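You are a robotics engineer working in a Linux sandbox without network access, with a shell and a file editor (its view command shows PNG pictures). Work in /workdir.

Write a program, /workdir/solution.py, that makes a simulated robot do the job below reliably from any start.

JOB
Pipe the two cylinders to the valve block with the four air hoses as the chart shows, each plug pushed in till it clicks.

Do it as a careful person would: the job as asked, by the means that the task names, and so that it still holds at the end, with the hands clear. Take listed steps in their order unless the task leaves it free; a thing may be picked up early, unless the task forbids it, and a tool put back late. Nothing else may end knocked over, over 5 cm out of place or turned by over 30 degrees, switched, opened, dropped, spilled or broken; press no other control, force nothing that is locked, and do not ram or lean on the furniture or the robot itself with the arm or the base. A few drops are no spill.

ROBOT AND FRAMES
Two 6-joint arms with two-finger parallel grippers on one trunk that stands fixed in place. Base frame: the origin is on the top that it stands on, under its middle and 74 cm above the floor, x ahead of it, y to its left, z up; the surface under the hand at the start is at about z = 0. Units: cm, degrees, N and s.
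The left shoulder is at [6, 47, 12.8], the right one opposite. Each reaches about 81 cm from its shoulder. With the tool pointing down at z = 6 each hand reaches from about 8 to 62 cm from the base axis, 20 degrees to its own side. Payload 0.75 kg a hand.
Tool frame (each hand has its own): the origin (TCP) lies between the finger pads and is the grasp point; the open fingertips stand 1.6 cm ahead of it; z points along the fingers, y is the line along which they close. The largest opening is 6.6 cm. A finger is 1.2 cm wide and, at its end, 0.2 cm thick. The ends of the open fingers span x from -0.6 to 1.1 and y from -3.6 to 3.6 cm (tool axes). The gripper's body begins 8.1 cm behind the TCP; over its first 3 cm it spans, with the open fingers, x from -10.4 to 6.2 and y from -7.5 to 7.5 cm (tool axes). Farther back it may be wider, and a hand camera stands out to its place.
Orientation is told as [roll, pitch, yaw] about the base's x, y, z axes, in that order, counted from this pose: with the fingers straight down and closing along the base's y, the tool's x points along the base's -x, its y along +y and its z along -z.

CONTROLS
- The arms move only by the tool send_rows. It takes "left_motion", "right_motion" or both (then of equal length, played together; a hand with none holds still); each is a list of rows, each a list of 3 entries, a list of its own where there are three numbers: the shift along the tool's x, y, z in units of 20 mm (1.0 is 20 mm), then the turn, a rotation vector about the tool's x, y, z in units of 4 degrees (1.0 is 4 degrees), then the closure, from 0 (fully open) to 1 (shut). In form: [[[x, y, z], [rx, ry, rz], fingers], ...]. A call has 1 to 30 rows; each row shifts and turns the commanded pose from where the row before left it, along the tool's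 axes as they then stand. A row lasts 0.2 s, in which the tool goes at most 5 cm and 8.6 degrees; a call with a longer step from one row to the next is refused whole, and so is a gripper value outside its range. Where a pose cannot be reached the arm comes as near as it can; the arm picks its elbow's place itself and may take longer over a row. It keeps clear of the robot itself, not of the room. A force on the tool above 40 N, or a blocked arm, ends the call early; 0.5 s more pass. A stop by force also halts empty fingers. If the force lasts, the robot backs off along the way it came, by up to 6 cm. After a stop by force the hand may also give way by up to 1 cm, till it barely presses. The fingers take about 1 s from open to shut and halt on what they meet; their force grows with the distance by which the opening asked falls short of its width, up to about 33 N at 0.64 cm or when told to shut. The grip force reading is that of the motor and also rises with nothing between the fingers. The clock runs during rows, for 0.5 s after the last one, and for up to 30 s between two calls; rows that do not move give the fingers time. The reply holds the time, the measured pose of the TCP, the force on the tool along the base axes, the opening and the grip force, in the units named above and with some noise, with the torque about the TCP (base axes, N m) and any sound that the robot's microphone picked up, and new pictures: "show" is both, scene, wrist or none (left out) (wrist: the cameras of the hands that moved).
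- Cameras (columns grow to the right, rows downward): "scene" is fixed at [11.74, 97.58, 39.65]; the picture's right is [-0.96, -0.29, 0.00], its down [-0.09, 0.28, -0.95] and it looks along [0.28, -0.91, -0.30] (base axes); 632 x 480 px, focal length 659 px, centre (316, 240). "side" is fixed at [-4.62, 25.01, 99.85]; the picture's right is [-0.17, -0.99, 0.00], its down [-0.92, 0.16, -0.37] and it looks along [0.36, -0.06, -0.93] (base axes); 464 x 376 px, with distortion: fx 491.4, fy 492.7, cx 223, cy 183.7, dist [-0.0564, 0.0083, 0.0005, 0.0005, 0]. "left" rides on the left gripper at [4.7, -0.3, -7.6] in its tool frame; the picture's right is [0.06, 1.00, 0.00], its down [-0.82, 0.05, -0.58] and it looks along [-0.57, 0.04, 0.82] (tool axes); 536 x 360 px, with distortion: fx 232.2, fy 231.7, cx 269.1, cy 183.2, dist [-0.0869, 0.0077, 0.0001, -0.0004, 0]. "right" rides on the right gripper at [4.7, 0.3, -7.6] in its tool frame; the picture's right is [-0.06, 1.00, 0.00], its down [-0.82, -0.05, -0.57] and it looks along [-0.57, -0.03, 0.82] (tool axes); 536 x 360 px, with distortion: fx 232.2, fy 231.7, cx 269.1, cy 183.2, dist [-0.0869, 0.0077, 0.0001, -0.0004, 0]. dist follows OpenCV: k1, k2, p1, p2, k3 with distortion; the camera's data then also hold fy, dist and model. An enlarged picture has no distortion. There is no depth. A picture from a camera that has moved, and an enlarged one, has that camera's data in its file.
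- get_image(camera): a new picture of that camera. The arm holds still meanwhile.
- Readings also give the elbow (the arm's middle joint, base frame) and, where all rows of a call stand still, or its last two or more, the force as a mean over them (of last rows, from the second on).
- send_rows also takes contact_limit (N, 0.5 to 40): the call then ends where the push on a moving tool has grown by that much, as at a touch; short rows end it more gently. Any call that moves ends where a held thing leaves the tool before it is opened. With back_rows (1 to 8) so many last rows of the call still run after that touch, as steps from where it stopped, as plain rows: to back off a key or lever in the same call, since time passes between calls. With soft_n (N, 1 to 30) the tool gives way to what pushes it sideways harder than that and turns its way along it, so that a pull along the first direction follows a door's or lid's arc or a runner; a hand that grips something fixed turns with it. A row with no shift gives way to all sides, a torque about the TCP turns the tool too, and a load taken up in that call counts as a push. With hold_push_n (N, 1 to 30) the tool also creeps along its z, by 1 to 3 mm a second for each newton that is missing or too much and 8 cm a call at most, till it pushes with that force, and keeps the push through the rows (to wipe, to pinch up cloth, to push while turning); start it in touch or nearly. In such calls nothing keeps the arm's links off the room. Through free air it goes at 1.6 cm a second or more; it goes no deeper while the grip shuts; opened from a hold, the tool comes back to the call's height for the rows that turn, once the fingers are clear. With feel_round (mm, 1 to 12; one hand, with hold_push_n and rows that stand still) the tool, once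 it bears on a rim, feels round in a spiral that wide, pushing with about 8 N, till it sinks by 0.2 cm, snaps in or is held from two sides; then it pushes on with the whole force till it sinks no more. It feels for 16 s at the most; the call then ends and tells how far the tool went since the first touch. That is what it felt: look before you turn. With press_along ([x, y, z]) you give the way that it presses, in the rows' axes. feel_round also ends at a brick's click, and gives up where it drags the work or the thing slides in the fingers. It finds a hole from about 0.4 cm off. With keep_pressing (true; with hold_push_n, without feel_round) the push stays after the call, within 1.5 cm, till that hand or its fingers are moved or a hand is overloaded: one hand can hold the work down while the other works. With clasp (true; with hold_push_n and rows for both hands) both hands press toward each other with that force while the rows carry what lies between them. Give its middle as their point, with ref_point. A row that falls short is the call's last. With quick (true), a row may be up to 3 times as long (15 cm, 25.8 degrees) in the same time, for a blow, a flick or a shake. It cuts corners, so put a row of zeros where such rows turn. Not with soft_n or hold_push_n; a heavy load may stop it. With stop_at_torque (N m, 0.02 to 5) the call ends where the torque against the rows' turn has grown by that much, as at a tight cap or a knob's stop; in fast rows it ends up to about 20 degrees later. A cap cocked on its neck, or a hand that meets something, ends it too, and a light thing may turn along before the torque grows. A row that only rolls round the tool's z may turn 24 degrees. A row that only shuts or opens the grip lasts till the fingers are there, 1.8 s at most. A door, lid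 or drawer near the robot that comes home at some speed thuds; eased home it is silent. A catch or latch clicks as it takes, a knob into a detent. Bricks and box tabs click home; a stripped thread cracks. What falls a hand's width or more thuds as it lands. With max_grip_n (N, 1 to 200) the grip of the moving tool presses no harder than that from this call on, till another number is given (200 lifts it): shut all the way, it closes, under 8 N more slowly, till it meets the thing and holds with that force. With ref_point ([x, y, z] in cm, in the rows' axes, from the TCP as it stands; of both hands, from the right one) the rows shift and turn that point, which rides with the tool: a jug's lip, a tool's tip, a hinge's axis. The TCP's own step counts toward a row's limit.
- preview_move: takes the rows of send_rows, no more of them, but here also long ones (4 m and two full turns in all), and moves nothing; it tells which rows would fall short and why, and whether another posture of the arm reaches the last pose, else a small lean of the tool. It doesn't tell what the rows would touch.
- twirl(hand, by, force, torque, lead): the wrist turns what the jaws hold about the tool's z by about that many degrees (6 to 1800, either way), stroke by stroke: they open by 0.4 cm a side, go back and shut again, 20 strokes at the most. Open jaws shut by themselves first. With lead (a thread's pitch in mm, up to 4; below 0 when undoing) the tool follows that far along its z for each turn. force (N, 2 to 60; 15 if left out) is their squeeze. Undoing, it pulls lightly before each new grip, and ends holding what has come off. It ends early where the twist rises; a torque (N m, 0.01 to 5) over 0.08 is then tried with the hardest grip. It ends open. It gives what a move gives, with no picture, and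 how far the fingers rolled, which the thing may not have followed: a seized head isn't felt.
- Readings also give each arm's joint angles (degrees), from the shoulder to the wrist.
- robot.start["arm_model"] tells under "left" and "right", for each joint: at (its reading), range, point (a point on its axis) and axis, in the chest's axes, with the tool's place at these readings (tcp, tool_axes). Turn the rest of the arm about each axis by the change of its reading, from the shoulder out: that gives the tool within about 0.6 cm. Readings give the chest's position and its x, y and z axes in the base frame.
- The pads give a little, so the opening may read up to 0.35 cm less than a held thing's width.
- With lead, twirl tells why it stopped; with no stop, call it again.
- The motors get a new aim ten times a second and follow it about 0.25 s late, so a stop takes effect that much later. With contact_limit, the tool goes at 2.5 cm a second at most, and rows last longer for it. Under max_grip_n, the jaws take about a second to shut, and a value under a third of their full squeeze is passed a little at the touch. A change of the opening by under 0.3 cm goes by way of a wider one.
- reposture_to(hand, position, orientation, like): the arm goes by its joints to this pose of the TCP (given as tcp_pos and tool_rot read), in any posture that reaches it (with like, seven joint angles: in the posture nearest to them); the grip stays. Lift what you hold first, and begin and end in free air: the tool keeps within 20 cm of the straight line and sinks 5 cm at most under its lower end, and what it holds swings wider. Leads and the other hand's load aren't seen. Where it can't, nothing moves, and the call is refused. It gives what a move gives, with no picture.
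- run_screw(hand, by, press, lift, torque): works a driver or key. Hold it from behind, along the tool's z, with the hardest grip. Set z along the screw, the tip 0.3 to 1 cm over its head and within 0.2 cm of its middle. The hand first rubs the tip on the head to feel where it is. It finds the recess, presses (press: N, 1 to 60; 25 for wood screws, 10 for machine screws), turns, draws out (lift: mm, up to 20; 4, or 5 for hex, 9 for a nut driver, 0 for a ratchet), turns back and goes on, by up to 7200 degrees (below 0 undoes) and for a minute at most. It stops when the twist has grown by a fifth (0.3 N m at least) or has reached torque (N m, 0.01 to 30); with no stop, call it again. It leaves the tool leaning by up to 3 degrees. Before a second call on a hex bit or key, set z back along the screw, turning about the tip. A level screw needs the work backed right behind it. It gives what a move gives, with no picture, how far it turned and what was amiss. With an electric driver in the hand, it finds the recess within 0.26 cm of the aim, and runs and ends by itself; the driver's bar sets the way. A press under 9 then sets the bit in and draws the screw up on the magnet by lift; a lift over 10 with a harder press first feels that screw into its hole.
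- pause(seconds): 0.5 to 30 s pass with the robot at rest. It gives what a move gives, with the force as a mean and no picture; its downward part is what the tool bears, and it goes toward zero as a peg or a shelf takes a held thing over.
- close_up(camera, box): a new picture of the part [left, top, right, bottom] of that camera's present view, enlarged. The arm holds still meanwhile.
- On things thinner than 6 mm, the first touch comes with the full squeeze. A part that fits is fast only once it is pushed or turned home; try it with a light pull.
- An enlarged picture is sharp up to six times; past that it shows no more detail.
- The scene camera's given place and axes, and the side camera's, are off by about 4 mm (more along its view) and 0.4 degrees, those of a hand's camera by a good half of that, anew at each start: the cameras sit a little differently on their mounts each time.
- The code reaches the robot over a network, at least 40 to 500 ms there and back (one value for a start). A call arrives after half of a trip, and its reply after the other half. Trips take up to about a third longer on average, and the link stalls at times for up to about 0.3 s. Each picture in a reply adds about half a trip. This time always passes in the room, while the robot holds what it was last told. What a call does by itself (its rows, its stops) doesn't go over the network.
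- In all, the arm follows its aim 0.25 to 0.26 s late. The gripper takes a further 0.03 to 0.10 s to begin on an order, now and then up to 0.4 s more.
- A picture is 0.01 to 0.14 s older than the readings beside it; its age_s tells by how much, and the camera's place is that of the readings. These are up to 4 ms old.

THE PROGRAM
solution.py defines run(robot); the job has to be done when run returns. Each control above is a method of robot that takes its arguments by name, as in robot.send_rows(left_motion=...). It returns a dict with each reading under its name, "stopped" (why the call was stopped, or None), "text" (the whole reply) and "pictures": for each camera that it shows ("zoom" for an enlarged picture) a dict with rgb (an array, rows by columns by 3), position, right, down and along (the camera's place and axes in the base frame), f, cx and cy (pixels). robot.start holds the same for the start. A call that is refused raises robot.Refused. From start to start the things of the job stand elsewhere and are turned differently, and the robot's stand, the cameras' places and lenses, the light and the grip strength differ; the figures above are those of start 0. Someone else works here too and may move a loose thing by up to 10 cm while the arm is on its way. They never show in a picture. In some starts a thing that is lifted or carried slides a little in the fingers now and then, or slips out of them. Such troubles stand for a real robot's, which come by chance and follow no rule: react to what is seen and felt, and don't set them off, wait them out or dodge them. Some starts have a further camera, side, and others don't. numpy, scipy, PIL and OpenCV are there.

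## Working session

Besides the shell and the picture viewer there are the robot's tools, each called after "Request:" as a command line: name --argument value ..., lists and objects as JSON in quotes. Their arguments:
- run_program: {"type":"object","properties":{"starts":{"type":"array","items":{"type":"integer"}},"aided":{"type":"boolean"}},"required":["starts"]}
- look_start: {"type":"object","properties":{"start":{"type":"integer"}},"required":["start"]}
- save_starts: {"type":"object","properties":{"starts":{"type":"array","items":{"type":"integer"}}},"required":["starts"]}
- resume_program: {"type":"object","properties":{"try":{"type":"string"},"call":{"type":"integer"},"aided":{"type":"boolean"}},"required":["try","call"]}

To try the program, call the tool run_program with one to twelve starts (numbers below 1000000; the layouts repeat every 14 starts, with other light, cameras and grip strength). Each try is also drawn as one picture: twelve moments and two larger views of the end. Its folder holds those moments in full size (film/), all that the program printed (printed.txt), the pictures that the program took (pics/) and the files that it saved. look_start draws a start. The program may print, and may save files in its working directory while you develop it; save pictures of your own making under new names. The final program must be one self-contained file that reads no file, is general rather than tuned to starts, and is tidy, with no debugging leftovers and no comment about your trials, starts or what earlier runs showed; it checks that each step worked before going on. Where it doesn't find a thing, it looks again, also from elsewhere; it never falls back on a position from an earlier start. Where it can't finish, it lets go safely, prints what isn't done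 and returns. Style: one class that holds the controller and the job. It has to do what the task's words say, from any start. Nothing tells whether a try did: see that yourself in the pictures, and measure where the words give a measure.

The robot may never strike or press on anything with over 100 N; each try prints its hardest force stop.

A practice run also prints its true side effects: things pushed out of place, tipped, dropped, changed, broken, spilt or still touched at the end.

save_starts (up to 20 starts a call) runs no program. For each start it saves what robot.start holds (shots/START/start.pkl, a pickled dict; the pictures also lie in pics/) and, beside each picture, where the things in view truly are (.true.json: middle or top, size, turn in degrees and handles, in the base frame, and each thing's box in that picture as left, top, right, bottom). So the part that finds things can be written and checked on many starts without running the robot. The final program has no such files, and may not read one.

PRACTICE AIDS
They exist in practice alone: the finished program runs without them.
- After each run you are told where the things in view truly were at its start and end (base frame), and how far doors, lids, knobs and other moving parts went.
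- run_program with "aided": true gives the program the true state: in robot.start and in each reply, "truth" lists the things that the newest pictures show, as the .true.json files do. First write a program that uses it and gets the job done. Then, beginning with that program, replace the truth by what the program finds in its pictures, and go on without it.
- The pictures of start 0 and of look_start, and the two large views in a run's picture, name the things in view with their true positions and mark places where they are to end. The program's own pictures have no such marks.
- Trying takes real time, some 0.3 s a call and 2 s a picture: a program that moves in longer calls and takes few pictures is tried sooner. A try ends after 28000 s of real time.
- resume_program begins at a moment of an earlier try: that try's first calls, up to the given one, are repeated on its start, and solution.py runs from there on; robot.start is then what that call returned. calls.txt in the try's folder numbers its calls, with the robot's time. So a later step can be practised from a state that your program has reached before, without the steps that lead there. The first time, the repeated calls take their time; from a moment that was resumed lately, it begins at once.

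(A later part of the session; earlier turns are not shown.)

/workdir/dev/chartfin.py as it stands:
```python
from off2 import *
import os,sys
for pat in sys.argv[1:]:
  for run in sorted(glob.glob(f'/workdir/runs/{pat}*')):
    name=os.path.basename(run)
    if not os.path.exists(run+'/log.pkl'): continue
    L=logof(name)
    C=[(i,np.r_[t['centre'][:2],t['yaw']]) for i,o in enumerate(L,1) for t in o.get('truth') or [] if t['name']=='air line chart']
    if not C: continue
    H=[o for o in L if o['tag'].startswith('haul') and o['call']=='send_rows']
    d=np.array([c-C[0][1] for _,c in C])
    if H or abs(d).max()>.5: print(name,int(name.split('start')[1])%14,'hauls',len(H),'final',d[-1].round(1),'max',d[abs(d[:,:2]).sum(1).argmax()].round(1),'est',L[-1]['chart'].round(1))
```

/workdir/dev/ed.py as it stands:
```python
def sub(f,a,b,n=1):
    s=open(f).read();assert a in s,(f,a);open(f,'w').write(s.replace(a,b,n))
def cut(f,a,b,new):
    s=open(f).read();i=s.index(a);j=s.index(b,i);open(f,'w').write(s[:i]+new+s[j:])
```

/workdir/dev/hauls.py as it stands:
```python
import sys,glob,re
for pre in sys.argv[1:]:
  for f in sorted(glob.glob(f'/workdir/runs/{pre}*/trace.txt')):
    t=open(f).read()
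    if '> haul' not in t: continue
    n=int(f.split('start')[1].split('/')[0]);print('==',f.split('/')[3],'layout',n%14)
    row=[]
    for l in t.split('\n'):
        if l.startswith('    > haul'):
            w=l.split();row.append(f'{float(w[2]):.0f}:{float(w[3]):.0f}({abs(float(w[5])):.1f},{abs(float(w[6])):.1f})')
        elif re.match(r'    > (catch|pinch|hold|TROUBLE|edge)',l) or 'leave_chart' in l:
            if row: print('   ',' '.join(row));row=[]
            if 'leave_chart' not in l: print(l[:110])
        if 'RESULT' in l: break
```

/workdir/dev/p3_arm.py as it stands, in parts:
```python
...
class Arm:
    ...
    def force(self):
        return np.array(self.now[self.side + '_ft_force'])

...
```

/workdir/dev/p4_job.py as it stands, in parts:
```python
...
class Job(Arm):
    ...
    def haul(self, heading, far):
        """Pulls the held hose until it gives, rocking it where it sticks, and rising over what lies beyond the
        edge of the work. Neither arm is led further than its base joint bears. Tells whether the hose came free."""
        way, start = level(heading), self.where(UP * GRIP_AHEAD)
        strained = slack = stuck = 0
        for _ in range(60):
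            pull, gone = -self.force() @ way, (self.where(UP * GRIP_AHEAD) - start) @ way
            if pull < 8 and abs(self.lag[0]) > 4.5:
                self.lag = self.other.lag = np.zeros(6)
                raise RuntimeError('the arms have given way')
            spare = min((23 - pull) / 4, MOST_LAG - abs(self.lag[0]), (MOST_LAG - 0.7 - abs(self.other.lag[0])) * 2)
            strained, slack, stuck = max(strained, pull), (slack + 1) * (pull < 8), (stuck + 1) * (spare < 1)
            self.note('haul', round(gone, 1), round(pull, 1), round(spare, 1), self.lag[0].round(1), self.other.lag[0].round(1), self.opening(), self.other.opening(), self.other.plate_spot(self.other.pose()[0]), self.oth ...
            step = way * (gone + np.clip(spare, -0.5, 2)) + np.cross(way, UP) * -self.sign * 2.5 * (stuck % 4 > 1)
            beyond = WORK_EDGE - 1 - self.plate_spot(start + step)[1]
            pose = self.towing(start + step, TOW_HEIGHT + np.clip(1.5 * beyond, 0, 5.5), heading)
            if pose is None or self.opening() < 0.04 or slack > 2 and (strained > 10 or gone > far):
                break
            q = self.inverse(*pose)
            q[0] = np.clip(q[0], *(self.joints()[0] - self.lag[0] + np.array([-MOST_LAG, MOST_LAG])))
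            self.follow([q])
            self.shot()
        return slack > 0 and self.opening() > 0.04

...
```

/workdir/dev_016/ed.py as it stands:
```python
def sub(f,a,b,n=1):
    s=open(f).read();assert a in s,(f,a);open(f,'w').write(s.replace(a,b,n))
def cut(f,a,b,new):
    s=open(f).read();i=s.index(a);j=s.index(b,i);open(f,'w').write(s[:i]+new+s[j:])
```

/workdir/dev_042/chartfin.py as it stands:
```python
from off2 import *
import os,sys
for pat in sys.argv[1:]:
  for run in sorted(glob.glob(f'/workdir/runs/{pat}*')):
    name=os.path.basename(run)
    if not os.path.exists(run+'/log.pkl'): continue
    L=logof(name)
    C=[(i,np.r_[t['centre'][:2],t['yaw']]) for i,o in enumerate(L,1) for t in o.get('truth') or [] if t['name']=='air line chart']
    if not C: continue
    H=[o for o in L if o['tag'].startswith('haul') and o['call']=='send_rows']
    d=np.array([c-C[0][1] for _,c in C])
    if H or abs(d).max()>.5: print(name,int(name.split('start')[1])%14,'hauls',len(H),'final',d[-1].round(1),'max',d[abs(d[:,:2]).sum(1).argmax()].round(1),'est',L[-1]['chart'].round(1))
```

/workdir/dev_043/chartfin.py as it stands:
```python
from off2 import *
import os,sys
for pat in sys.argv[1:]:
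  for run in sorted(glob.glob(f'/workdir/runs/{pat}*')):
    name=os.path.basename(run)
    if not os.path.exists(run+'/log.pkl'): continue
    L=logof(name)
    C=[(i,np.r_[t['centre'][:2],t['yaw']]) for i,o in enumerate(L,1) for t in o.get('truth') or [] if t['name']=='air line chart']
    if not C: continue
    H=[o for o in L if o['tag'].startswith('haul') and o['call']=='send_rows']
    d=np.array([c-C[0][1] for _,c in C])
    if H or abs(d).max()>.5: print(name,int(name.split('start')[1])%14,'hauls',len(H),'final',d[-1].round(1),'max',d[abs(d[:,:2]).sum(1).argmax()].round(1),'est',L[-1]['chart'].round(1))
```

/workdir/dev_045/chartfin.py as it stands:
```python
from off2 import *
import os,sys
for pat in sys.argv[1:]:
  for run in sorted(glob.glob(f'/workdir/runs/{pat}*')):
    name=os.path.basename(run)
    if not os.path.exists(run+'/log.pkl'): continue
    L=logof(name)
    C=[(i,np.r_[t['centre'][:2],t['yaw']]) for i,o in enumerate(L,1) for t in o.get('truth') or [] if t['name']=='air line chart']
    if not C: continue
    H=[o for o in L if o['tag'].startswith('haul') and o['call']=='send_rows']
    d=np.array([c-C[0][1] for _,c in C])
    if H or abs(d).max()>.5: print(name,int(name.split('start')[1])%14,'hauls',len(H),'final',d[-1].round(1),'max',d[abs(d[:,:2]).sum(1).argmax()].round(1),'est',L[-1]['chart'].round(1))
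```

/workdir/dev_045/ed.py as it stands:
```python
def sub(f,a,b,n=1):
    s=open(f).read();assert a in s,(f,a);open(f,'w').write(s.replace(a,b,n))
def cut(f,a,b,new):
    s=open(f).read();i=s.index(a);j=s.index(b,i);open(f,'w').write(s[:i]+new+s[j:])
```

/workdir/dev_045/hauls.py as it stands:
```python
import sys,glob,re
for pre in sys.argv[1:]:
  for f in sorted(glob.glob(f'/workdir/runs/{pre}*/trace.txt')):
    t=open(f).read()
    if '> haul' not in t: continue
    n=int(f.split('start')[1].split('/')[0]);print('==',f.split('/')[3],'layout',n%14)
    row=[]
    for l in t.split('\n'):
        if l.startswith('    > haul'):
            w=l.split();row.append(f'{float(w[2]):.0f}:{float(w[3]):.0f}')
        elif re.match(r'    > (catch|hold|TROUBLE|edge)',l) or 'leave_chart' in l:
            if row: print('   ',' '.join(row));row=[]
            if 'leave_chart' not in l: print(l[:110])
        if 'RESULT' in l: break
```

Request:
run_program --starts '[108,52,66,80,24,10,94,38,0,4,11,103]' --aided true

```text
start 108: the program ran to its end; ended at 151 s after 108 calls; force stops 0; side effects: none; picture: runs/047_start108/film.png
truly, at the start (base frame, cm): blue air hose middle [47.8, 4.8, 0.3]; blue hose plug middle [48.0, 25.8, 0.6], turned 179.0 degrees; blue hose plug middle [47.9, -16.2, 0.6], turned 0.0 degrees; yellow air hose middle [42.2, 22.7, 0.3]; yellow hose plug middle [47.0, 43.0, 0.6], turned -11.0 degrees; yellow hose plug middle [39.3, 2.1, 0.6], turned -178.0 degrees; red air hose middle [52.8, 20.4, 0.4]; red hose plug middle [55.3, 41.1, 0.7], turned 176.0 degrees; red hose plug middle [50.8, -0.3, 0.7], turned -4.0 degrees; black air hose middle [42.8, 23.5, 0.3]; black hose plug middle [41.9, 44.5, 0.6], turned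 180.0 degrees; black hose plug middle [44.3, 2.7, 0.6], turned -4.0 degrees; plug-in relay middle [36.8, -22.8, 2.0], turned -90.0 degrees; red fuse middle [30.8, -22.8, 1.9], turned -90.0 degrees; plug-in relay middle [36.8, -27.6, 2.0], turned -90.0 degrees; yellow fuse middle [30.8, -27.6, 1.9], turned -90.0 degrees
truly, at the end (base frame, cm): blue air hose middle [47.0, 5.5, 0.3]; blue hose plug middle [48.1, 26.4, 0.7], turned -6.0 degrees; blue hose plug middle [47.9, -15.4, 0.7], turned 3.0 degrees; yellow air hose middle [41.1, 23.1, 0.3]; yellow hose plug middle [43.4, 43.8, 0.7], turned -1.0 degrees; yellow hose plug middle [38.5, 2.3, 0.6], turned 179.0 degrees; red air hose middle [48.3, 17.1, 1.3]; red hose plug middle [49.8, 36.2, 0.8], turned -166.0 degrees; red hose plug middle [41.4, 5.5, 0.8], turned -121.0 degrees; black air hose middle [41.2, 24.0, 0.3]; black hose plug middle [41.7, 44.9, 0.7], turned -1.0 degrees; black hose plug middle [39.8, 3.1, 0.6], turned -179.0 degrees; terminal plug middle [24.8, -34.0, 1.7], turned -90.0 degrees; power converter middle [30.8, -37.2, 1.8], turned -90.0 degrees; logic card middle [30.8, -32.4, 2.3], turned -90.0 degrees; plug-in relay middle [36.8, -37.2, 2.0], turned -90.0 degrees
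DONE

start 52: the program ran to its end; ended at 146 s after 117 calls; force stops 0; side effects: none; picture: runs/047_start52/film.png
truly, at the start (base frame, cm): blue air hose middle [47.8, 4.8, 0.3]; blue hose plug middle [47.9, 25.8, 0.6], turned 179.0 degrees; blue hose plug middle [47.9, -16.2, 0.6], turned 0.0 degrees; yellow air hose middle [42.2, 22.7, 0.3]; yellow hose plug middle [47.0, 43.0, 0.6], turned -11.0 degrees; yellow hose plug middle [39.3, 2.1, 0.6], turned -178.0 degrees; red air hose middle [52.8, 20.4, 0.4]; red hose plug middle [55.3, 41.1, 0.7], turned 176.0 degrees; red hose plug middle [50.8, -0.2, 0.7], turned -4.0 degrees; black air hose middle [42.8, 23.6, 0.3]; black hose plug middle [41.9, 44.5, 0.6], turned 180.0 degrees; black hose plug middle [44.3, 2.7, 0.6], turned -4.0 degrees; red fuse middle [30.8, -22.8, 1.9], turned -90.0 degrees; plug-in relay middle [36.8, -22.8, 2.0], turned -90.0 degrees; terminal plug middle [24.8, -26.0, 1.7], turned -90.0 degrees; yellow fuse middle [30.8, -27.6, 1.9], turned -90.0 degrees
truly, at the end (base frame, cm): blue air hose middle [45.1, 6.8, 0.3]; blue hose plug middle [49.2, 27.3, 0.7], turned 173.0 degrees; blue hose plug middle [38.3, -13.0, 0.7], turned -25.0 degrees; yellow air hose middle [40.9, 22.8, 0.4]; yellow hose plug middle [43.8, 43.5, 0.7], turned -5.0 degrees; yellow hose plug middle [38.4, 2.0, 0.7], turned -180.0 degrees; red air hose middle [45.0, 16.5, 0.7]; red hose plug middle [52.0, 31.7, 0.7], turned 127.0 degrees; red hose plug middle [41.6, 5.5, 0.7], turned -117.0 degrees; black air hose middle [40.9, 24.3, 0.3]; black hose plug middle [42.2, 45.3, 0.7], turned -3.0 degrees; black hose plug middle [39.7, 3.4, 0.6], turned -173.0 degrees; terminal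 plug middle [24.8, -34.0, 1.7], turned -90.0 degrees; power converter middle [30.8, -37.2, 1.8], turned -90.0 degrees; logic card middle [30.8, -32.4, 2.3], turned -90.0 degrees; plug-in relay middle [36.8, -37.2, 2.0], turned -90.0 degrees
DONE

start 66: the program ran to its end; ended at 146 s after 109 calls; force stops 0; side effects: none; picture: runs/047_start66/film.png
truly, at the start (base frame, cm): blue air hose middle [47.8, 4.8, 0.3]; blue hose plug middle [47.9, 25.8, 0.6], turned 179.0 degrees; blue hose plug middle [47.9, -16.2, 0.6], turned 0.0 degrees; yellow air hose middle [42.2, 22.7, 0.3]; yellow hose plug middle [47.0, 43.0, 0.6], turned -11.0 degrees; yellow hose plug middle [39.3, 2.1, 0.6], turned -178.0 degrees; red air hose middle [52.8, 20.4, 0.4]; red hose plug middle [55.3, 41.1, 0.7], turned 176.0 degrees; red hose plug middle [50.8, -0.2, 0.7], turned -4.0 degrees; black air hose middle [42.8, 23.6, 0.3]; black hose plug middle [41.9, 44.5, 0.6], turned 180.0 degrees; black hose plug middle [44.3, 2.7, 0.6], turned -4.0 degrees; plug-in relay middle [36.8, -22.8, 2.0], turned -90.0 degrees; red fuse middle [30.8, -22.8, 1.9], turned -90.0 degrees; plug-in relay middle [36.8, -27.6, 2.0], turned -90.0 degrees; yellow fuse middle [30.8, -27.6, 1.9], turned -90.0 degrees
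truly, at the end (base frame, cm): blue air hose middle [46.6, 5.0, 0.3]; blue hose plug middle [47.9, 25.8, 0.7], turned 178.0 degrees; blue hose plug middle [47.8, -15.8, 0.7], turned 7.0 degrees; yellow air hose middle [41.1, 22.9, 0.4]; yellow hose plug middle [44.6, 43.5, 0.7], turned -8.0 degrees; yellow hose plug middle [38.4, 2.1, 0.6], turned -180.0 degrees; red air hose middle [44.5, 15.8, 0.8]; red hose plug middle [51.5, 30.8, 0.7], turned 127.0 degrees; red hose plug middle [41.6, 5.9, 0.7], turned -127.0 degrees; black air hose middle [41.3, 25.0, 0.3]; black hose plug middle [43.4, 45.9, 0.7], turned -7.0 degrees; black hose plug middle [39.7, 4.1, 0.6], turned -177.0 degrees; terminal plug middle [24.8, -34.0, 1.7], turned -90.0 degrees; power converter middle [30.8, -37.2, 1.8], turned -90.0 degrees; logic card middle [30.8, -32.4, 2.3], turned -90.0 degrees; plug-in relay middle [36.8, -37.2, 2.0], turned -90.0 degrees
DONE

start 80: the program ran to its end; ended at 259 s after 222 calls; force stops 0; side effects: none; picture: runs/047_start80/film.png
truly, at the start (base frame, cm): blue air hose middle [47.8, 4.8, 0.3]; blue hose plug middle [48.0, 25.8, 0.6], turned 179.0 degrees; blue hose plug middle [47.9, -16.2, 0.6], turned 0.0 degrees; yellow air hose middle [42.2, 22.7, 0.3]; yellow hose plug middle [47.0, 43.0, 0.6], turned -11.0 degrees; yellow hose plug middle [39.3, 2.1, 0.6], turned -178.0 degrees; red air hose middle [52.8, 20.4, 0.4]; red hose plug middle [55.3, 41.1, 0.7], turned 176.0 degrees; red hose plug middle [50.8, -0.3, 0.7], turned -4.0 degrees; black air hose middle [42.8, 23.5, 0.3]; black hose plug middle [41.9, 44.5, 0.6], turned 180.0 degrees; black hose plug middle [44.3, 2.7, 0.6], turned -4.0 degrees;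 plug-in relay middle [36.8, -37.2, 2.0], turned -90.0 degrees; relay unit chassis middle [35.3, -56.0, 4.1], turned -90.0 degrees; power converter middle [30.8, -37.2, 1.8], turned -90.0 degrees; plug-in relay middle [36.8, -32.4, 2.0], turned -90.0 degrees
truly, at the end (base frame, cm): blue air hose middle [46.8, 5.2, 0.3]; blue hose plug middle [50.6, 25.8, 0.7], turned -15.0 degrees; blue hose plug middle [45.3, -15.6, 0.7], turned 179.0 degrees; yellow air hose middle [41.6, 22.4, 0.3]; yellow hose plug middle [45.1, 43.0, 0.7], turned -6.0 degrees; yellow hose plug middle [39.2, 1.7, 0.7], turned -178.0 degrees; red air hose middle [49.1, 18.5, 0.6]; red hose plug middle [51.6, 37.6, 0.7], turned -163.0 degrees; red hose plug middle [46.7, -0.1, 0.7], turned -43.0 degrees; black air hose middle [41.4, 23.9, 0.3]; black hose plug middle [39.9, 44.6, 0.7], turned -165.0 degrees; black hose plug middle [40.7, 3.0, 0.7], turned -171.0 degrees; terminal plug middle [24.8, -34.0, 1.7], turned -90.0 degrees; power converter middle [30.8, -37.2, 1.8], turned -90.0 degrees; logic card middle [30.8, -32.4, 2.3], turned -90.0 degrees; plug-in relay middle [36.8, -37.2, 2.0], turned -90.0 degrees
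    > TROUBLE the arms have given way
    > TROUBLE stopped in row 2 (right hand): the arm was blocked; the commanded pose is now the measured one
DONE

start 24: the program ran to its end; ended at 181 s after 171 calls; force stops 0; side effects: none; picture: runs/047_start24/film.png
truly, at the start (base frame, cm): blue air hose middle [47.8, 4.8, 0.3]; blue hose plug middle [48.0, 25.8, 0.6], turned 179.0 degrees; blue hose plug middle [47.9, -16.2, 0.6], turned 0.0 degrees; yellow air hose middle [42.2, 22.7, 0.3]; yellow hose plug middle [47.0, 43.0, 0.6], turned -11.0 degrees; yellow hose plug middle [39.3, 2.1, 0.6], turned -178.0 degrees; red air hose middle [52.8, 20.4, 0.4]; red hose plug middle [55.3, 41.1, 0.7], turned 176.0 degrees; red hose plug middle [50.8, -0.3, 0.7], turned -4.0 degrees; black air hose middle [42.8, 23.5, 0.3]; black hose plug middle [41.9, 44.5, 0.6], turned 180.0 degrees; black hose plug middle [44.3, 2.7, 0.6], turned -4.0 degrees; plug-in relay middle [36.8, -37.2, 2.0], turned -90.0 degrees; relay unit chassis middle [35.3, -56.0, 4.1], turned -90.0 degrees; power converter middle [30.8, -37.2, 1.8], turned -90.0 degrees; plug-in relay middle [36.8, -32.4, 2.0], turned -90.0 degrees
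truly, at the end (base frame, cm): blue air hose middle [48.2, 6.4, 0.3]; blue hose plug middle [48.7, 27.2, 0.7], turned 174.0 degrees; blue hose plug middle [51.7, -14.0, 0.7], turned 16.0 degrees; yellow air hose middle [41.4, 22.6, 0.4]; yellow hose plug middle [45.9, 43.1, 0.7], turned -15.0 degrees; yellow hose plug middle [38.4, 1.9, 0.7], turned -180.0 degrees; red air hose middle [46.4, 17.6, 0.7]; red hose plug middle [46.9, 36.9, 0.7], turned -153.0 degrees; red hose plug middle [41.5, 6.4, 0.7], turned -127.0 degrees; black air hose middle [41.4, 25.4, 0.3]; black hose plug middle [43.2, 46.3, 0.7], turned -9.0 degrees; black hose plug middle [39.5, 4.6, 0.7], turned -179.0 degrees; terminal plug middle [24.8, -34.0, 1.7], turned -90.0 degrees; power converter middle [30.8, -37.2, 1.8], turned -90.0 degrees; logic card middle [30.8, -32.4, 2.3], turned -90.0 degrees; plug-in relay middle [36.8, -37.2, 2.0], turned -90.0 degrees
DONE

start 10: the program ran to its end; ended at 142 s after 105 calls; force stops 0; side effects: none; picture: runs/047_start10/film.png
truly, at the start (base frame, cm): blue air hose middle [47.8, 4.8, 0.3]; blue hose plug middle [47.9, 25.8, 0.6], turned 179.0 degrees; blue hose plug middle [47.9, -16.2, 0.6], turned 0.0 degrees; yellow air hose middle [42.2, 22.7, 0.3]; yellow hose plug middle [47.0, 43.0, 0.6], turned -11.0 degrees; yellow hose plug middle [39.3, 2.1, 0.6], turned -178.0 degrees; red air hose middle [52.8, 20.4, 0.4]; red hose plug middle [55.3, 41.1, 0.7], turned 176.0 degrees; red hose plug middle [50.8, -0.2, 0.7], turned -4.0 degrees; black air hose middle [42.8, 23.6, 0.3]; black hose plug middle [41.9, 44.5, 0.6], turned 180.0 degrees; black hose plug middle [44.3, 2.7, 0.6], turned -4.0 degrees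; red fuse middle [30.8, -22.8, 1.9], turned -90.0 degrees; plug-in relay middle [36.8, -22.8, 2.0], turned -90.0 degrees; terminal plug middle [24.8, -26.0, 1.7], turned -90.0 degrees; yellow fuse middle [30.8, -27.6, 1.9], turned -90.0 degrees
truly, at the end (base frame, cm): blue air hose middle [47.3, 6.1, 0.3]; blue hose plug middle [48.5, 27.0, 0.7], turned 174.0 degrees; blue hose plug middle [48.2, -14.8, 0.7], turned 4.0 degrees; yellow air hose middle [41.0, 22.8, 0.3]; yellow hose plug middle [44.5, 43.4, 0.7], turned -8.0 degrees; yellow hose plug middle [38.7, 2.1, 0.6], turned -179.0 degrees; red air hose middle [44.7, 16.6, 0.8]; red hose plug middle [51.5, 32.3, 0.7], turned 136.0 degrees; red hose plug middle [41.9, 6.3, 0.7], turned -122.0 degrees; black air hose middle [41.2, 24.9, 0.3]; black hose plug middle [43.4, 45.8, 0.7], turned -9.0 degrees; black hose plug middle [39.9, 4.0, 0.7], turned -177.0 degrees; terminal plug middle [24.8, -34.0, 1.7], turned -90.0 degrees; power converter middle [30.8, -37.2, 1.8], turned -90.0 degrees; logic card middle [30.8, -32.4, 2.3], turned -90.0 degrees; plug-in relay middle [36.8, -37.2, 2.0], turned -90.0 degrees
DONE

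start 94: the program ran to its end; ended at 161 s after 125 calls; force stops 0; side effects: none; picture: runs/047_start94/film.png
truly, at the start (base frame, cm): blue air hose middle [47.8, 4.8, 0.3]; blue hose plug middle [47.9, 25.8, 0.6], turned 179.0 degrees; blue hose plug middle [47.9, -16.2, 0.6], turned 0.0 degrees; yellow air hose middle [42.2, 22.7, 0.3]; yellow hose plug middle [47.0, 43.0, 0.6], turned -11.0 degrees; yellow hose plug middle [39.3, 2.1, 0.6], turned -178.0 degrees; red air hose middle [52.8, 20.4, 0.4]; red hose plug middle [55.3, 41.1, 0.7], turned 176.0 degrees; red hose plug middle [50.8, -0.2, 0.7], turned -4.0 degrees; black air hose middle [42.8, 23.6, 0.3]; black hose plug middle [41.9, 44.5, 0.6], turned 180.0 degrees; black hose plug middle [44.3, 2.7, 0.6], turned -4.0 degrees; red fuse middle [30.8, -22.8, 1.9], turned -90.0 degrees; plug-in relay middle [36.8, -22.8, 2.0], turned -90.0 degrees; terminal plug middle [24.8, -26.0, 1.7], turned -90.0 degrees; yellow fuse middle [30.8, -27.6, 1.9], turned -90.0 degrees
truly, at the end (base frame, cm): blue air hose middle [47.3, 6.1, 0.3]; blue hose plug middle [48.5, 27.0, 0.7], turned 175.0 degrees; blue hose plug middle [48.3, -14.8, 0.7], turned 6.0 degrees; yellow air hose middle [41.3, 22.7, 0.4]; yellow hose plug middle [45.7, 43.2, 0.7], turned -11.0 degrees; yellow hose plug middle [38.4, 2.0, 0.6], turned -180.0 degrees; red air hose middle [45.3, 16.3, 0.7]; red hose plug middle [51.5, 32.7, 0.7], turned 140.0 degrees; red hose plug middle [41.5, 5.3, 0.7], turned -121.0 degrees; black air hose middle [40.6, 23.8, 0.3]; black hose plug middle [40.2, 44.7, 0.7], turned 4.0 degrees; black hose plug middle [39.8, 3.0, 0.6], turned -171.0 degrees; terminal plug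 middle [24.8, -34.0, 1.7], turned -90.0 degrees; power converter middle [30.8, -37.2, 1.8], turned -90.0 degrees; logic card middle [30.8, -32.4, 2.3], turned -90.0 degrees; plug-in relay middle [36.8, -37.2, 2.0], turned -90.0 degrees
DONE

start 38: the program ran to its end; ended at 162 s after 102 calls; force stops 0; side effects: none; picture: runs/047_start38/film.png
truly, at the start (base frame, cm): blue air hose middle [47.8, 4.8, 0.3]; blue hose plug middle [48.0, 25.8, 0.6], turned 179.0 degrees; blue hose plug middle [47.9, -16.2, 0.6], turned 0.0 degrees; yellow air hose middle [42.2, 22.7, 0.3]; yellow hose plug middle [47.0, 43.0, 0.6], turned -11.0 degrees; yellow hose plug middle [39.3, 2.1, 0.6], turned -178.0 degrees; red air hose middle [52.8, 20.4, 0.4]; red hose plug middle [55.3, 41.1, 0.7], turned 176.0 degrees; red hose plug middle [50.8, -0.3, 0.7], turned -4.0 degrees; black air hose middle [42.8, 23.5, 0.3]; black hose plug middle [41.9, 44.5, 0.6], turned 180.0 degrees; black hose plug middle [44.3, 2.7, 0.6], turned -4.0 degrees; red fuse middle [30.8, -22.8, 1.9], turned -90.0 degrees; plug-in relay middle [36.8, -22.8, 2.0], turned -90.0 degrees; terminal plug middle [24.8, -26.0, 1.7], turned -90.0 degrees; yellow fuse middle [30.8, -27.6, 1.9], turned -90.0 degrees
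truly, at the end (base frame, cm): blue air hose middle [49.2, 5.4, 0.3]; blue hose plug middle [47.9, 26.1, 0.7], turned 171.0 degrees; blue hose plug middle [54.0, -15.0, 0.7], turned 15.0 degrees; yellow air hose middle [41.4, 23.2, 0.4]; yellow hose plug middle [45.4, 43.7, 0.7], turned -12.0 degrees; yellow hose plug middle [38.5, 2.5, 0.7], turned 180.0 degrees; red air hose middle [48.0, 17.3, 1.3]; red hose plug middle [47.6, 36.3, 0.7], turned -163.0 degrees; red hose plug middle [41.7, 5.9, 0.7], turned -119.0 degrees; black air hose middle [41.2, 24.1, 0.3]; black hose plug middle [42.0, 45.0, 0.7], turned -2.0 degrees; black hose plug middle [39.8, 3.2, 0.6], turned -174.0 degrees; terminal plug middle [24.8, -34.0, 1.7], turned -90.0 degrees; power converter middle [30.8, -37.2, 1.8], turned -90.0 degrees; logic card middle [30.8, -32.4, 2.3], turned -90.0 degrees; plug-in relay middle [36.8, -37.2, 2.0], turned -90.0 degrees
DONE

start 0: the program ran to its end; ended at 171 s after 117 calls; force stops 0; side effects: none; picture: runs/047_start0/film.png
truly, at the start (base frame, cm): blue air hose middle [42.6, 6.4, 0.3]; blue hose plug middle [43.2, 27.4, 0.6], turned 179.0 degrees; blue hose plug middle [42.2, -14.5, 0.6], turned 0.0 degrees; yellow air hose middle [38.0, 21.1, 0.3]; yellow hose plug middle [39.2, 42.0, 0.6], turned -4.0 degrees; yellow hose plug middle [36.8, 0.2, 0.6], turned 177.0 degrees; red air hose middle [48.9, 21.5, 0.4]; red hose plug middle [51.7, 42.2, 0.7], turned -12.0 degrees; red hose plug middle [46.3, 0.8, 0.6], turned 175.0 degrees; black air hose middle [41.3, 12.7, 0.5]; black hose plug middle [40.7, 33.6, 0.6], turned -180.0 degrees; black hose plug middle [45.4, -7.7, 0.6], turned 19.0 degrees;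 air line chart middle [58.2, 15.1, 13.3], turned -90.0 degrees; plug-in relay middle [31.8, -22.8, 2.0], turned -90.0 degrees; red fuse middle [25.8, -22.8, 1.9], turned -90.0 degrees; terminal plug middle [19.8, -26.0, 1.7], turned -90.0 degrees
truly, at the end (base frame, cm): blue air hose middle [42.6, 6.4, 0.3]; blue hose plug middle [43.2, 27.3, 0.7], turned 178.0 degrees; blue hose plug middle [42.7, -14.6, 0.7], turned -1.0 degrees; yellow air hose middle [36.9, 21.1, 0.3]; yellow hose plug middle [33.8, 41.7, 0.7], turned 16.0 degrees; yellow hose plug middle [36.9, 0.2, 0.7], turned 177.0 degrees; red air hose middle [43.5, 19.8, 1.2]; red hose plug middle [38.2, 37.5, 0.7], turned 33.0 degrees; red hose plug middle [40.7, 1.1, 1.1], turned -104.0 degrees; black air hose middle [41.0, 12.2, 0.5]; black hose plug middle [39.3, 33.1, 0.7], turned 3.0 degrees; black hose plug middle [44.3, -8.4, 0.7], turned -160.0 degrees; power converter middle [25.8, -37.2, 1.8], turned -90.0 degrees; plug-in relay middle [31.8, -37.2, 2.0], turned -90.0 degrees; logic card middle [25.8, -32.4, 2.3], turned -90.0 degrees; terminal plug middle [19.8, -34.0, 1.7], turned -90.0 degrees
DONE

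start 4: the program ran to its end; ended at 151 s after 95 calls; force stops 0; side effects: none; picture: runs/047_start4/film.png
truly, at the start (base frame, cm): blue air hose middle [41.7, 24.6, 0.5]; blue hose plug middle [38.7, 45.0, 0.7], turned 14.0 degrees; blue hose plug middle [38.8, 4.2, 0.7], turned 168.0 degrees; yellow air hose middle [39.7, 7.8, 0.4]; yellow hose plug middle [34.8, 27.7, 0.6], turned 25.0 degrees; yellow hose plug middle [40.5, -13.1, 0.6], turned -179.0 degrees; red air hose middle [47.7, 21.3, 0.4]; red hose plug middle [50.6, 42.0, 0.7], turned 176.0 degrees; red hose plug middle [45.5, 0.6, 0.6], turned -5.0 degrees; black air hose middle [38.0, 13.6, 0.4]; black hose plug middle [46.9, 32.2, 0.7], turned 147.0 degrees; black hose plug middle [36.0, -6.7, 0.6], turned 7.0 degrees; plug-in relay middle [31.8, -37.2, 2.0], turned -90.0 degrees; relay unit chassis middle [30.3, -56.0, 4.1], turned -90.0 degrees; plug-in relay middle [31.8, -32.4, 2.0], turned -90.0 degrees; power converter middle [25.8, -37.2, 1.8], turned -90.0 degrees
truly, at the end (base frame, cm): blue air hose middle [39.4, 25.1, 0.6]; blue hose plug middle [35.4, 45.1, 0.7], turned 23.0 degrees; blue hose plug middle [35.3, 5.4, 0.7], turned 154.0 degrees; yellow air hose middle [39.4, 7.8, 0.4]; yellow hose plug middle [35.8, 28.4, 0.7], turned 15.0 degrees; yellow hose plug middle [40.2, -13.1, 0.7], turned -179.0 degrees; red air hose middle [42.8, 16.9, 1.0]; red hose plug middle [47.1, 36.4, 0.7], turned 175.0 degrees; red hose plug middle [35.9, 1.7, 0.7], turned -81.0 degrees; black air hose middle [37.3, 15.6, 0.5]; black hose plug middle [42.8, 35.9, 0.7], turned 171.0 degrees; black hose plug middle [33.5, -4.9, 0.6], turned -3.0 degrees; power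 converter middle [25.8, -37.2, 1.8], turned -90.0 degrees; logic card middle [25.8, -32.4, 2.3], turned -90.0 degrees; plug-in relay middle [31.8, -37.2, 2.0], turned -90.0 degrees; terminal plug middle [19.8, -34.0, 1.7], turned -90.0 degrees
DONE

start 11: the program ran to its end; ended at 131 s after 99 calls; force stops 0; side effects: none; picture: runs/047_start11/film.png
truly, at the start (base frame, cm): blue air hose middle [44.1, 6.8, 0.3]; blue hose plug middle [43.0, 27.7, 0.6], turned -177.0 degrees; blue hose plug middle [45.4, -14.2, 0.6], turned 3.0 degrees; yellow air hose middle [35.5, 14.9, 1.4]; yellow hose plug middle [31.8, 35.0, 1.9], turned -104.0 degrees; yellow hose plug middle [36.7, -5.9, 0.6], turned 0.0 degrees; red air hose middle [47.6, 21.4, 0.4]; red hose plug middle [50.2, 42.2, 0.7], turned -16.0 degrees; red hose plug middle [45.5, 0.7, 0.7], turned 173.0 degrees; black air hose middle [38.0, 23.2, 0.3]; black hose plug middle [36.0, 44.1, 0.6], turned -171.0 degrees; black hose plug middle [40.0, 2.3, 0.6], turned 5.0 degrees; plug-in relay middle [31.8, -22.8, 2.0], turned -90.0 degrees; red fuse middle [25.8, -22.8, 1.9], turned -90.0 degrees; terminal plug middle [19.8, -26.0, 1.7], turned -90.0 degrees; plug-in relay middle [31.8, -27.6, 2.0], turned -90.0 degrees
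truly, at the end (base frame, cm): blue air hose middle [43.0, 8.2, 0.3]; blue hose plug middle [43.2, 29.2, 0.7], turned -5.0 degrees; blue hose plug middle [45.0, -12.6, 0.7], turned -170.0 degrees; yellow air hose middle [33.4, 16.0, 0.4]; yellow hose plug middle [32.1, 36.9, 1.5], turned -169.0 degrees; yellow hose plug middle [34.4, -4.9, 0.7], turned 10.0 degrees; red air hose middle [43.4, 16.1, 1.2]; red hose plug middle [47.2, 35.3, 0.6], turned 178.0 degrees; red hose plug middle [35.2, 3.8, 0.7], turned -100.0 degrees; black air hose middle [34.3, 23.1, 0.5]; black hose plug middle [32.8, 43.9, 0.7], turned 10.0 degrees; black hose plug middle [33.4, 2.2, 1.2], turned -174.0 degrees; power converter middle [25.8, -37.2, 1.8], turned -90.0 degrees; logic card middle [25.8, -32.4, 2.3], turned -90.0 degrees; plug-in relay middle [31.8, -37.2, 2.0], turned -90.0 degrees; terminal plug middle [19.8, -34.0, 1.7], turned -90.0 degrees
DONE

start 103: the program ran to its end; ended at 156 s after 83 calls; force stops 0; side effects: none; picture: runs/047_start103/film.png
truly, at the start (base frame, cm): blue air hose middle [47.0, 8.8, 0.4]; blue hose plug middle [42.5, 29.0, 0.6], turned -158.0 degrees; blue hose plug middle [52.3, -11.0, 0.7], turned 14.0 degrees; yellow air hose middle [36.9, 22.0, 0.3]; yellow hose plug middle [37.1, 43.0, 0.6], turned -1.0 degrees; yellow hose plug middle [36.5, 1.0, 0.6], turned 179.0 degrees; red air hose middle [46.2, 20.1, 0.3]; red hose plug middle [45.8, 41.0, 0.6], turned 2.0 degrees; red hose plug middle [46.4, -0.9, 0.6], turned -179.0 degrees; black air hose middle [40.4, 20.5, 0.3]; black hose plug middle [40.6, 41.4, 0.7], turned 179.0 degrees; black hose plug middle [40.1, -0.5, 0.7], turned -1.0 degrees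; plug-in relay middle [31.8, -37.2, 2.0], turned -90.0 degrees; relay unit chassis middle [30.3, -56.0, 4.1], turned -90.0 degrees; plug-in relay middle [31.8, -32.4, 2.0], turned -90.0 degrees; power converter middle [25.8, -37.2, 1.8], turned -90.0 degrees
truly, at the end (base frame, cm): blue air hose middle [44.7, 11.4, 2.8]; blue hose plug middle [41.3, 4.6, 0.7], turned -5.0 degrees; blue hose plug middle [46.5, 2.0, 0.7], turned 40.0 degrees; yellow air hose middle [36.9, 22.0, 0.3]; yellow hose plug middle [37.2, 43.0, 0.7], turned -1.0 degrees; yellow hose plug middle [36.6, 1.0, 0.7], turned 179.0 degrees; red air hose middle [45.6, 19.9, 0.3]; red hose plug middle [45.9, 40.8, 0.7], turned 2.0 degrees; red hose plug middle [44.3, -1.0, 0.7], turned -3.0 degrees; black air hose middle [39.2, 20.2, 0.3]; black hose plug middle [40.6, 41.1, 0.7], turned -6.0 degrees; black hose plug middle [40.0, -0.6, 0.7], turned -169.0 degrees; power converter middle [25.8, -37.2, 1.8], turned -90.0 degrees; plug-in relay middle [31.8, -37.2, 2.0], turned -90.0 degrees; logic card middle [25.8, -32.4, 2.3], turned -90.0 degrees; terminal plug middle [19.8, -34.0, 1.7], turned -90.0 degrees
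DONE
```

```bash
cd /workdir/dev; python hauls.py 047_start80 047_start24 047_start94 047_start0 | grep -v "edge\|hold"; python chartfin.py 047; for k in 80; do echo == $k; grep -B4 -A3 "TROUBLE" ../runs/047_start$k/trace.txt | cut -c1-200 | head -50; done
```

```text
== 047_start80 layout 10
    > catch 1.08 [-0.16  7.52  0.3 ]
    > pinch 2 10 [ -24.42   65.08   46.51 -103.54   59.4    84.31]
    0:0(0.1,3.5) 2:5(0.4,3.5) 4:7(0.6,3.5) 4:12(2.5,3.5) 5:14(3.9,3.5) 7:13(3.9,4.0) 8:18(4.7,4.4) 9:18(5.2,4.4) 10:20(5.4,4.8) 10:21(6.1,4.8) 11:20(4.5,5.4) 12:21(5.0,5.6) 12:14(4.8,5.6) 13:22(6.7,5.6) 13:18(6.6,5.7) 14:22(5.8,6.4) 14:20(5.4,6.4) 15:10(5.2,6.4) 16:17(5.8,6.4) 16:22(5.5,6.6) 16:18(5.1,6.6) 18:12(4.7,6.6) 18:14(4.7,6.6) 18:18(4.1,6.6) 18:18(4.1,6.7) 19:11(4.1,6.7) 19:11(4.3,6.7) 19:18(4.0,6.7) 19:16(3.8,6.7) 20:10(3.8,6.7) 20:10(3.9,6.7) 20:17(3.7,6.7) 20:16(3.6,6.7) 20:10(3.5,6.7) 20:11(3.9,6.7) 20:17(3.8,6.7) 20:16(3.8,6.7) 21:10(3.6,6.7) 21:10(3.8,6.7) 21:17(3.8,6.7) 21:16(4.0,6.7) 22:10(3.8,6.7) 22:12(4.1,6.7) 22:17(3.9,6.7) 22:16(3.7,6.7) 22:9(3.5,6.7) 22:11(3.8,6.7) 22:16(3.7,6.7) 22:16(3.7,6.7) 23:11(3.5,6.7) 23:10(3.6,6.7) 23:15(3.5,6.7) 23:15(3.2,6.7) 24:9(3.2,6.7) 24:10(3.5,6.7) 24:14(3.3,6.7) 24:14(3.0,6.7) 24:9(2.9,6.7) 24:10(3.2,6.7) 25:9(2.2,6.7) 0:-1(0.1,3.4) 2:1(0.0,3.4) 4:2(0.1,3.4) 6:3(0.5,3.4) 6:8(2.5,3.4) 8:8(2.9,3.6) 8:14(4.7,3.7) 10:14(4.7,4.4) 12:17(5.3,5.0) 13:18(6.0,5.5) 13:21(6.9,5.5) 14:20(6.9,5.7) 15:20(6.2,6.4) 15:21(6.6,6.4) 16:19(6.7,6.4) 16:20(6.8,6.4) 16:22(7.1,6.4) 16:21(7.1,6.5) 17:19(6.7,6.5) 18:20(6.7,6.5) 18:22(7.1,6.6) 18:22(7.0,6.6) 19:18(6.7,6.6)
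    > TROUBLE the arms have given way
    > TROUBLE stopped in row 2 (right hand): the arm was blocked; the commanded pose is now the measured one
    > catch 1.04 [-0.16 16.96  0.3 ]
    > pinch 1.2 13 [ -23.72   63.54   49.69 -106.43   56.61   87.19]
    0:-1(0.0,3.4) 2:1(0.0,3.4) 4:1(0.2,3.4) 6:2(0.1,3.4) 8:2(0.0,3.3) 10:2(0.0,3.3) 12:0(0.1,3.3) 14:1(0.1,3.3) 16:1(0.1,3.3) 18:0(0.0,3.3)
== 047_start24 layout 10
    > catch 1.11 [-0.16  7.28  0.3 ]
    > pinch 2 10 [ -24.54   65.14   46.38 -103.52   59.33   84.25]
    0:-1(0.1,3.4) 2:4(0.1,3.4) 4:6(0.4,3.4) 4:11(2.4,3.4) 5:15(3.2,3.5) 7:18(3.8,3.7) 7:19(5.0,3.8) 8:14(4.5,4.1) 10:19(5.1,4.7) 10:20(5.8,4.8) 11:20(6.0,4.9) 12:22(5.0,5.7) 12:21(5.2,5.7) 13:13(5.2,5.7) 14:22(6.9,5.8) 14:21(6.8,5.7) 15:23(5.6,6.4) 15:21(5.0,6.4) 16:11(5.1,6.4) 16:15(5.5,6.4) 17:23(5.5,6.6) 17:20(4.9,6.6) 18:14(4.7,6.6) 18:15(5.0,6.6) 18:17(4.8,6.6) 18:18(4.8,6.6) 19:13(4.6,6.6) 19:14(4.7,6.6) 19:15(4.2,6.6) 20:15(3.8,6.6) 21:12(3.7,6.6) 21:10(3.9,6.6) 21:17(3.8,6.6) 21:18(3.9,6.6) 21:12(4.0,6.6) 22:13(4.3,6.6) 22:19(4.4,6.6) 22:18(4.6,6.6) 22:13(4.6,6.6) 22:13(4.8,6.6) 23:18(4.7,6.6) 23:17(4.8,6.6) 23:13(4.7,6.6) 24:13(4.8,6.6) 24:20(4.8,6.6) 24:18(5.0,6.6) 24:14(4.7,6.6) 25:14(4.8,6.6) 25:19(4.6,6.7) 25:18(4.7,6.7) 26:10(4.4,6.7) 26:12(4.3,6.7) 26:18(4.1,6.7) 26:17(4.1,6.7) 26:12(4.0,6.7) 27:12(4.3,6.7) 27:17(4.4,6.7) 27:16(4.4,6.7) 27:12(4.1,6.7) 28:13(4.3,6.7) 0:-2(0.1,3.5) 2:-0(0.2,3.5) 4:2(0.2,3.4) 5:2(0.8,3.4) 6:6(2.6,3.4) 7:9(3.3,3.6) 9:9(4.0,3.7) 10:15(5.3,3.9) 11:17(5.4,4.6) 12:17(6.0,5.1) 13:19(6.4,5.3) 13:20(7.0,5.4) 14:20(6.1,6.1) 15:21(6.7,6.2) 15:21(6.6,6.2) 16:21(6.9,6.2) 16:21(6.9,6.2) 16:21(7.1,6.4) 17:20(6.9,6.5) 17:20(7.0,6.5) 17:20(6.8,6.5) 18:21(7.0,6.5) 18:20(6.9,6.6) 24:1(0.4,4.0) 26:1(0.3,4.0) 28:1(0.4,4.0)
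== 047_start94 layout 10
    > catch 1.1 [-0.16  7.36  0.3 ]
    > pinch 2 10 [ -24.56   64.81   47.07 -103.73   59.42   84.65]
    0:-0(0.1,3.4) 2:5(0.1,3.4) 3:6(0.6,3.4) 4:13(2.5,3.4) 5:14(3.7,3.5) 6:18(4.1,3.8) 8:17(4.1,3.9) 8:18(5.0,4.1) 10:18(5.0,4.3) 11:19(5.2,4.7) 11:21(6.0,4.8) 12:18(4.2,5.6) 13:14(5.1,5.6) 13:23(6.8,5.6) 14:18(6.5,5.6) 14:23(6.8,5.7) 14:21(6.3,5.7) 16:21(5.1,6.2) 16:22(5.4,6.2) 17:15(4.8,6.2) 17:18(5.5,6.2) 18:20(6.3,6.2) 18:22(6.7,6.2) 19:22(4.9,6.6) 20:20(5.1,6.6) 20:14(4.9,6.6) 21:13(4.7,6.6) 21:17(4.0,6.6) 21:18(4.1,6.7) 22:12(3.9,6.6) 22:11(4.2,6.6) 22:17(4.0,6.6) 22:17(4.0,6.6) 23:12(4.0,6.6) 23:12(4.3,6.6) 23:18(4.1,6.6) 23:17(3.9,6.7) 24:10(3.8,6.7) 24:12(4.1,6.7) 24:17(3.9,6.7) 24:15(3.6,6.7) 24:10(3.6,6.7) 25:12(3.8,6.7) 24:17(3.8,6.7) 25:15(3.8,6.7) 25:11(3.6,6.7) 25:11(3.9,6.7) 25:16(3.8,6.7) 25:15(3.8,6.7) 26:11(3.7,6.7) 26:11(3.9,6.7) 30:-1(0.7,4.6) 32:-1(0.3,3.5) 34:-0(0.4,3.5)
== 047_start0 layout 0
    > catch 1.15 [-0.16  5.36  0.3 ]
    > pinch 3.5 7 [ -28.71   54.61   68.35 -110.66   61.45   97.27]
    0:-1(0.1,3.4) 2:4(0.2,3.4) 4:5(0.3,3.4) 5:11(1.8,3.4) 5:17(3.8,3.4) 6:15(4.1,3.5) 8:18(3.6,4.1) 9:22(4.7,4.1) 9:14(4.7,4.1) 10:22(5.5,4.9) 11:18(5.4,4.9) 12:23(5.7,5.0) 12:16(5.2,5.0) 13:25(6.4,5.1) 13:17(5.1,5.0) 14:25(6.4,5.1) 14:17(5.2,5.1) 14:24(6.4,5.2) 15:17(5.4,5.2) 15:24(6.5,5.2) 16:17(5.4,5.2) 16:24(6.5,5.3) 16:18(5.4,5.3) 17:23(6.5,5.3) 17:21(5.7,5.3) 18:19(4.5,5.8) 19:20(4.6,5.9) 20:15(4.8,5.9) 20:23(6.6,5.9) 20:18(5.8,5.9) 21:23(6.3,5.9) 22:20(5.2,5.9) 24:10(2.4,5.9) 26:7(1.9,5.9) 27:11(3.4,5.9) 27:20(5.3,5.9) 28:20(6.0,5.9) 28:23(6.0,6.1) 28:20(5.3,6.1) 29:18(5.6,6.2) 29:23(6.8,6.2) 30:22(6.2,6.2) 30:24(5.9,6.2) 31:20(4.3,6.3) 31:17(5.0,6.3) 35:-3(0.8,5.1) 38:-0(0.2,3.5) 40:2(0.1,3.5)
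    > catch 0.59 [-0.4  12.32  0.3 ]
    > catch 0.54 [-0.4  11.92  0.3 ]
047_start0 0 hauls 47 final [-1.  0. -1.] max [-3.4  2.6  5. ] est [24.   0.3 -1.1]
047_start10 10 hauls 37 final [ 1.5 -0.1 -2. ] max [-2.1  3.6  5. ] est [26.6  0.1 -1.5]
047_start103 5 hauls 9 final [-0.7 -0.3  1. ] max [0.7 0.7 0. ] est [24.5 -0.5  1.6]
047_start108 10 hauls 40 final [ 1.2  0.  -1. ] max [-2.2  3.7  5. ] est [26.4  0.2 -1.2]
047_start11 11 hauls 33 final [-1.4  0.3 -2. ] max [-3.2  2.2  4. ] est [23.6  0.4 -1.9]
047_start24 10 hauls 85 final [ 0.2  1.2 -1. ] max [-3.2  3.4  4. ] est [25.2  1.2 -0.4]
047_start38 10 hauls 35 final [ 1.7  0.1 -1. ] max [-2.2  3.5  6. ] est [26.7  0.3 -1.3]
047_start4 4 hauls 29 final [-0.3  0.1 -2. ] max [-2.6  2.4  4. ] est [24.6  0.6 -1.9]
047_start52 10 hauls 47 final [ 1.4  0.  -1. ] max [-2.3  3.8  5. ] est [26.4  0.2 -1.3]
047_start66 10 hauls 40 final [ 1.5  0.3 -2. ] max [-2.2  3.8  5. ] est [26.4  0.6 -1.6]
047_start80 10 hauls 92 final [ 1.5  0.7 -2. ] max [-2.9  3.9  4. ] est [26.6  1.  -1.6]
047_start94 10 hauls 53 final [ 1.4  0.  -2. ] max [-2.2  3.8  5. ] est [26.4  0.3 -1.8]
== 80
149 haul<work_loose 153.5 [13.44 51.31  3.73] F [1.0, -18.6, -2.0] w 0.22   
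150 PIC shot<haul ('red', array([12. , 55.4, -2.8]), 13) [([60.4, 18.9, 13.3], -86.0)] 
    > haul 18.8 18.4 0.5 -6.7 6.6 0.22 0.39 [ 26.43 -15.3    9.43] [-3.5 14.4 22.9] [ 6.56  1.87  4.76  2.01 -1.09  2.21]
151 haul<work_loose 154.7 [13.7  52.38  3.79] F [-2.0, -6.7, -0.1] w 0.2   
    > TROUBLE the arms have given way
At 155 s: the arms have given way
152 lead<relax 155.6 [11.24 56.74  4.06] F [-3.3, -1.1, -0.3] w 0.2   
153 work_loose<draw_out 157.1 [13.81 47.07  3.93] F [-2.6, -0.2, -1.0] w 0.2   
154 lead<relax 157.9 [ 28.73 -18.04   9.41] F [1.9, 9.1, 22.0] w 0.33 R  
155 set_chart_back<work_loose 158.8 [ 29.49 -20.21   9.39] F [8.3, 12.6, 22.3] w 0.44 R  
156 lead<relax 159.7 [ 29.49 -20.32   9.4 ] F [4.1, 13.6, 20.0] w 0.4 R  
157 lead<brace_chart 161.0 [ 29.28 -20.51   9.53] F [-7.1, -4.8, 0.9] w 0.36 R stopped in row 2 (right hand): the arm was blocked; the commanded pose is now the measured 
    > TROUBLE stopped in row 2 (right hand): the arm was blocked; the commanded pose is now the measured one
At 161 s: stopped in row 2 (right hand): the arm was blocked; the commanded pose is now the measured one
158 lead<relax 161.9 [13.77 47.08  3.91] F [-0.7, -0.4, -0.8] w 0.2   
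159 work_loose<draw_out 162.8 [13.76 47.1   3.77] F [-4.2, -1.2, 0.4] w 0.2   
```

```bash
cd /workdir/dev; grep "> haul" ../runs/047_start103/trace.txt | cut -c1-150|head -5; cat > /tmp/e5.py <<'EOF'
from ed import *
J='p4_job.py'
sub(J,"if pull < 8 and abs(self.lag[0]) > 4.5:","if abs(self.lag[0]) > 4.5 and max(pull, self.other.force()[2]) < 6:")
sub(J,'''            spare = min((23 - pull) / 4, MOST_LAG - abs(self.lag[0]), (MOST_LAG - 0.7 - abs(self.other.lag[0])) * 2)
''','''            hardest = min(23, 17 + 4 * (MOST_LAG - abs(self.other.lag[0])))
            spare = min((hardest - pull) / 4, MOST_LAG - abs(self.lag[0]))
''')
EOF
PYTHONPATH=. python /tmp/e5.py; python -c "import exp_free"; grep -n -A28 "def haul" p4_job.py | cut -c1-140
```

```text
    > haul 0.0 5.0 4.5 -0.1 -3.0 0.19 0.33 [30.53 17.79  8.67] [ 1.1 -6.9 18. ] [-2.98  2.4   1.   -2.34 -1.11  0.09]
    > haul 2.1 8.9 3.5 -0.1 -2.6 0.19 0.33 [30.58 18.07  8.68] [ 0.9 -5.1 18.5] [-2.65  2.5   0.84 -2.34 -1.04  0.14]
    > haul 3.4 13.8 2.3 0.8 -2.6 0.19 0.33 [30.57 18.09  8.68] [ 0.9 -5.3 17.5] [-2.62  2.51  0.81 -2.34 -1.06  0.26]
    > haul 4.2 19.9 0.8 2.3 -2.8 0.19 0.36 [30.38 17.95  8.68] [-0.6 -6.3 18.2] [-2.77  2.48  0.94 -1.89 -1.4   0.61]
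    > haul 4.6 7.1 4.0 2.8 -2.8 0.19 0.36 [30.36 17.93  8.68] [ 0.3 -6.6 19.3] [-2.79  2.51  0.87 -1.91 -1.38  0.64]
218:    def haul(self, heading, far):
219-        """Pulls the held hose until it gives, rocking it where it sticks, and rising over what lies beyond the
220-        edge of the work. Neither arm is led further than its base joint bears. Tells whether the hose came free."""
221-        way, start = level(heading), self.where(UP * GRIP_AHEAD)
222-        strained = slack = stuck = 0
223-        for _ in range(60):
224-            pull, gone = -self.force() @ way, (self.where(UP * GRIP_AHEAD) - start) @ way
225-            if abs(self.lag[0]) > 4.5 and max(pull, self.other.force()[2]) < 6:
226-                self.lag = self.other.lag = np.zeros(6)
227-                raise RuntimeError('the arms have given way')
228-            hardest = min(23, 17 + 4 * (MOST_LAG - abs(self.other.lag[0])))
229-            spare = min((hardest - pull) / 4, MOST_LAG - abs(self.lag[0]))
230-            strained, slack, stuck = max(strained, pull), (slack + 1) * (pull < 8), (stuck + 1) * (spare < 1)
231-            self.note('haul', round(gone, 1), round(pull, 1), round(spare, 1), self.lag[0].round(1), self.other.lag[0].round(1), self.op
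232-            step = way * (gone + np.clip(spare, -0.5, 2)) + np.cross(way, UP) * -self.sign * 2.5 * (stuck % 4 > 1)
233-            beyond = WORK_EDGE - 1 - self.plate_spot(start + step)[1]
234-            pose = self.towing(start + step, TOW_HEIGHT + np.clip(1.5 * beyond, 0, 5.5), heading)
235-            if pose is None or self.opening() < 0.04 or slack > 2 and (strained > 10 or gone > far):
236-                break
237-            q = self.inverse(*pose)
238-            q[0] = np.clip(q[0], *(self.joints()[0] - self.lag[0] + np.array([-MOST_LAG, MOST_LAG])))
239-            self.follow([q])
240-            self.shot()
241-        return slack > 0 and self.opening() > 0.04
242-
243-    def work_loose(self, heading, far, poses):
244-        """Hauls in up to three goes. After each vain one the hose is given slack and the chart is set back."""
245-        for _ in range(3):
246-            start = self.pose()[0]
```

```bash
cd /workdir/dev; cat > /tmp/e6.py <<'EOF'
from ed import *
J='p4_job.py'
sub(J,'''            strained, slack, stuck = max(strained, pull), (slack + 1) * (pull < 8), (stuck + 1) * (spare < 1)
''','''            strained, stuck = max(strained, pull), (stuck + 1) * (spare < 1)
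            slack = (slack + 1) * (pull < 8 and abs(self.lag[0]) < 1.5)
''')
EOF
PYTHONPATH=. python /tmp/e6.py; python -c "import exp_free"
```

```text
(no output)
```

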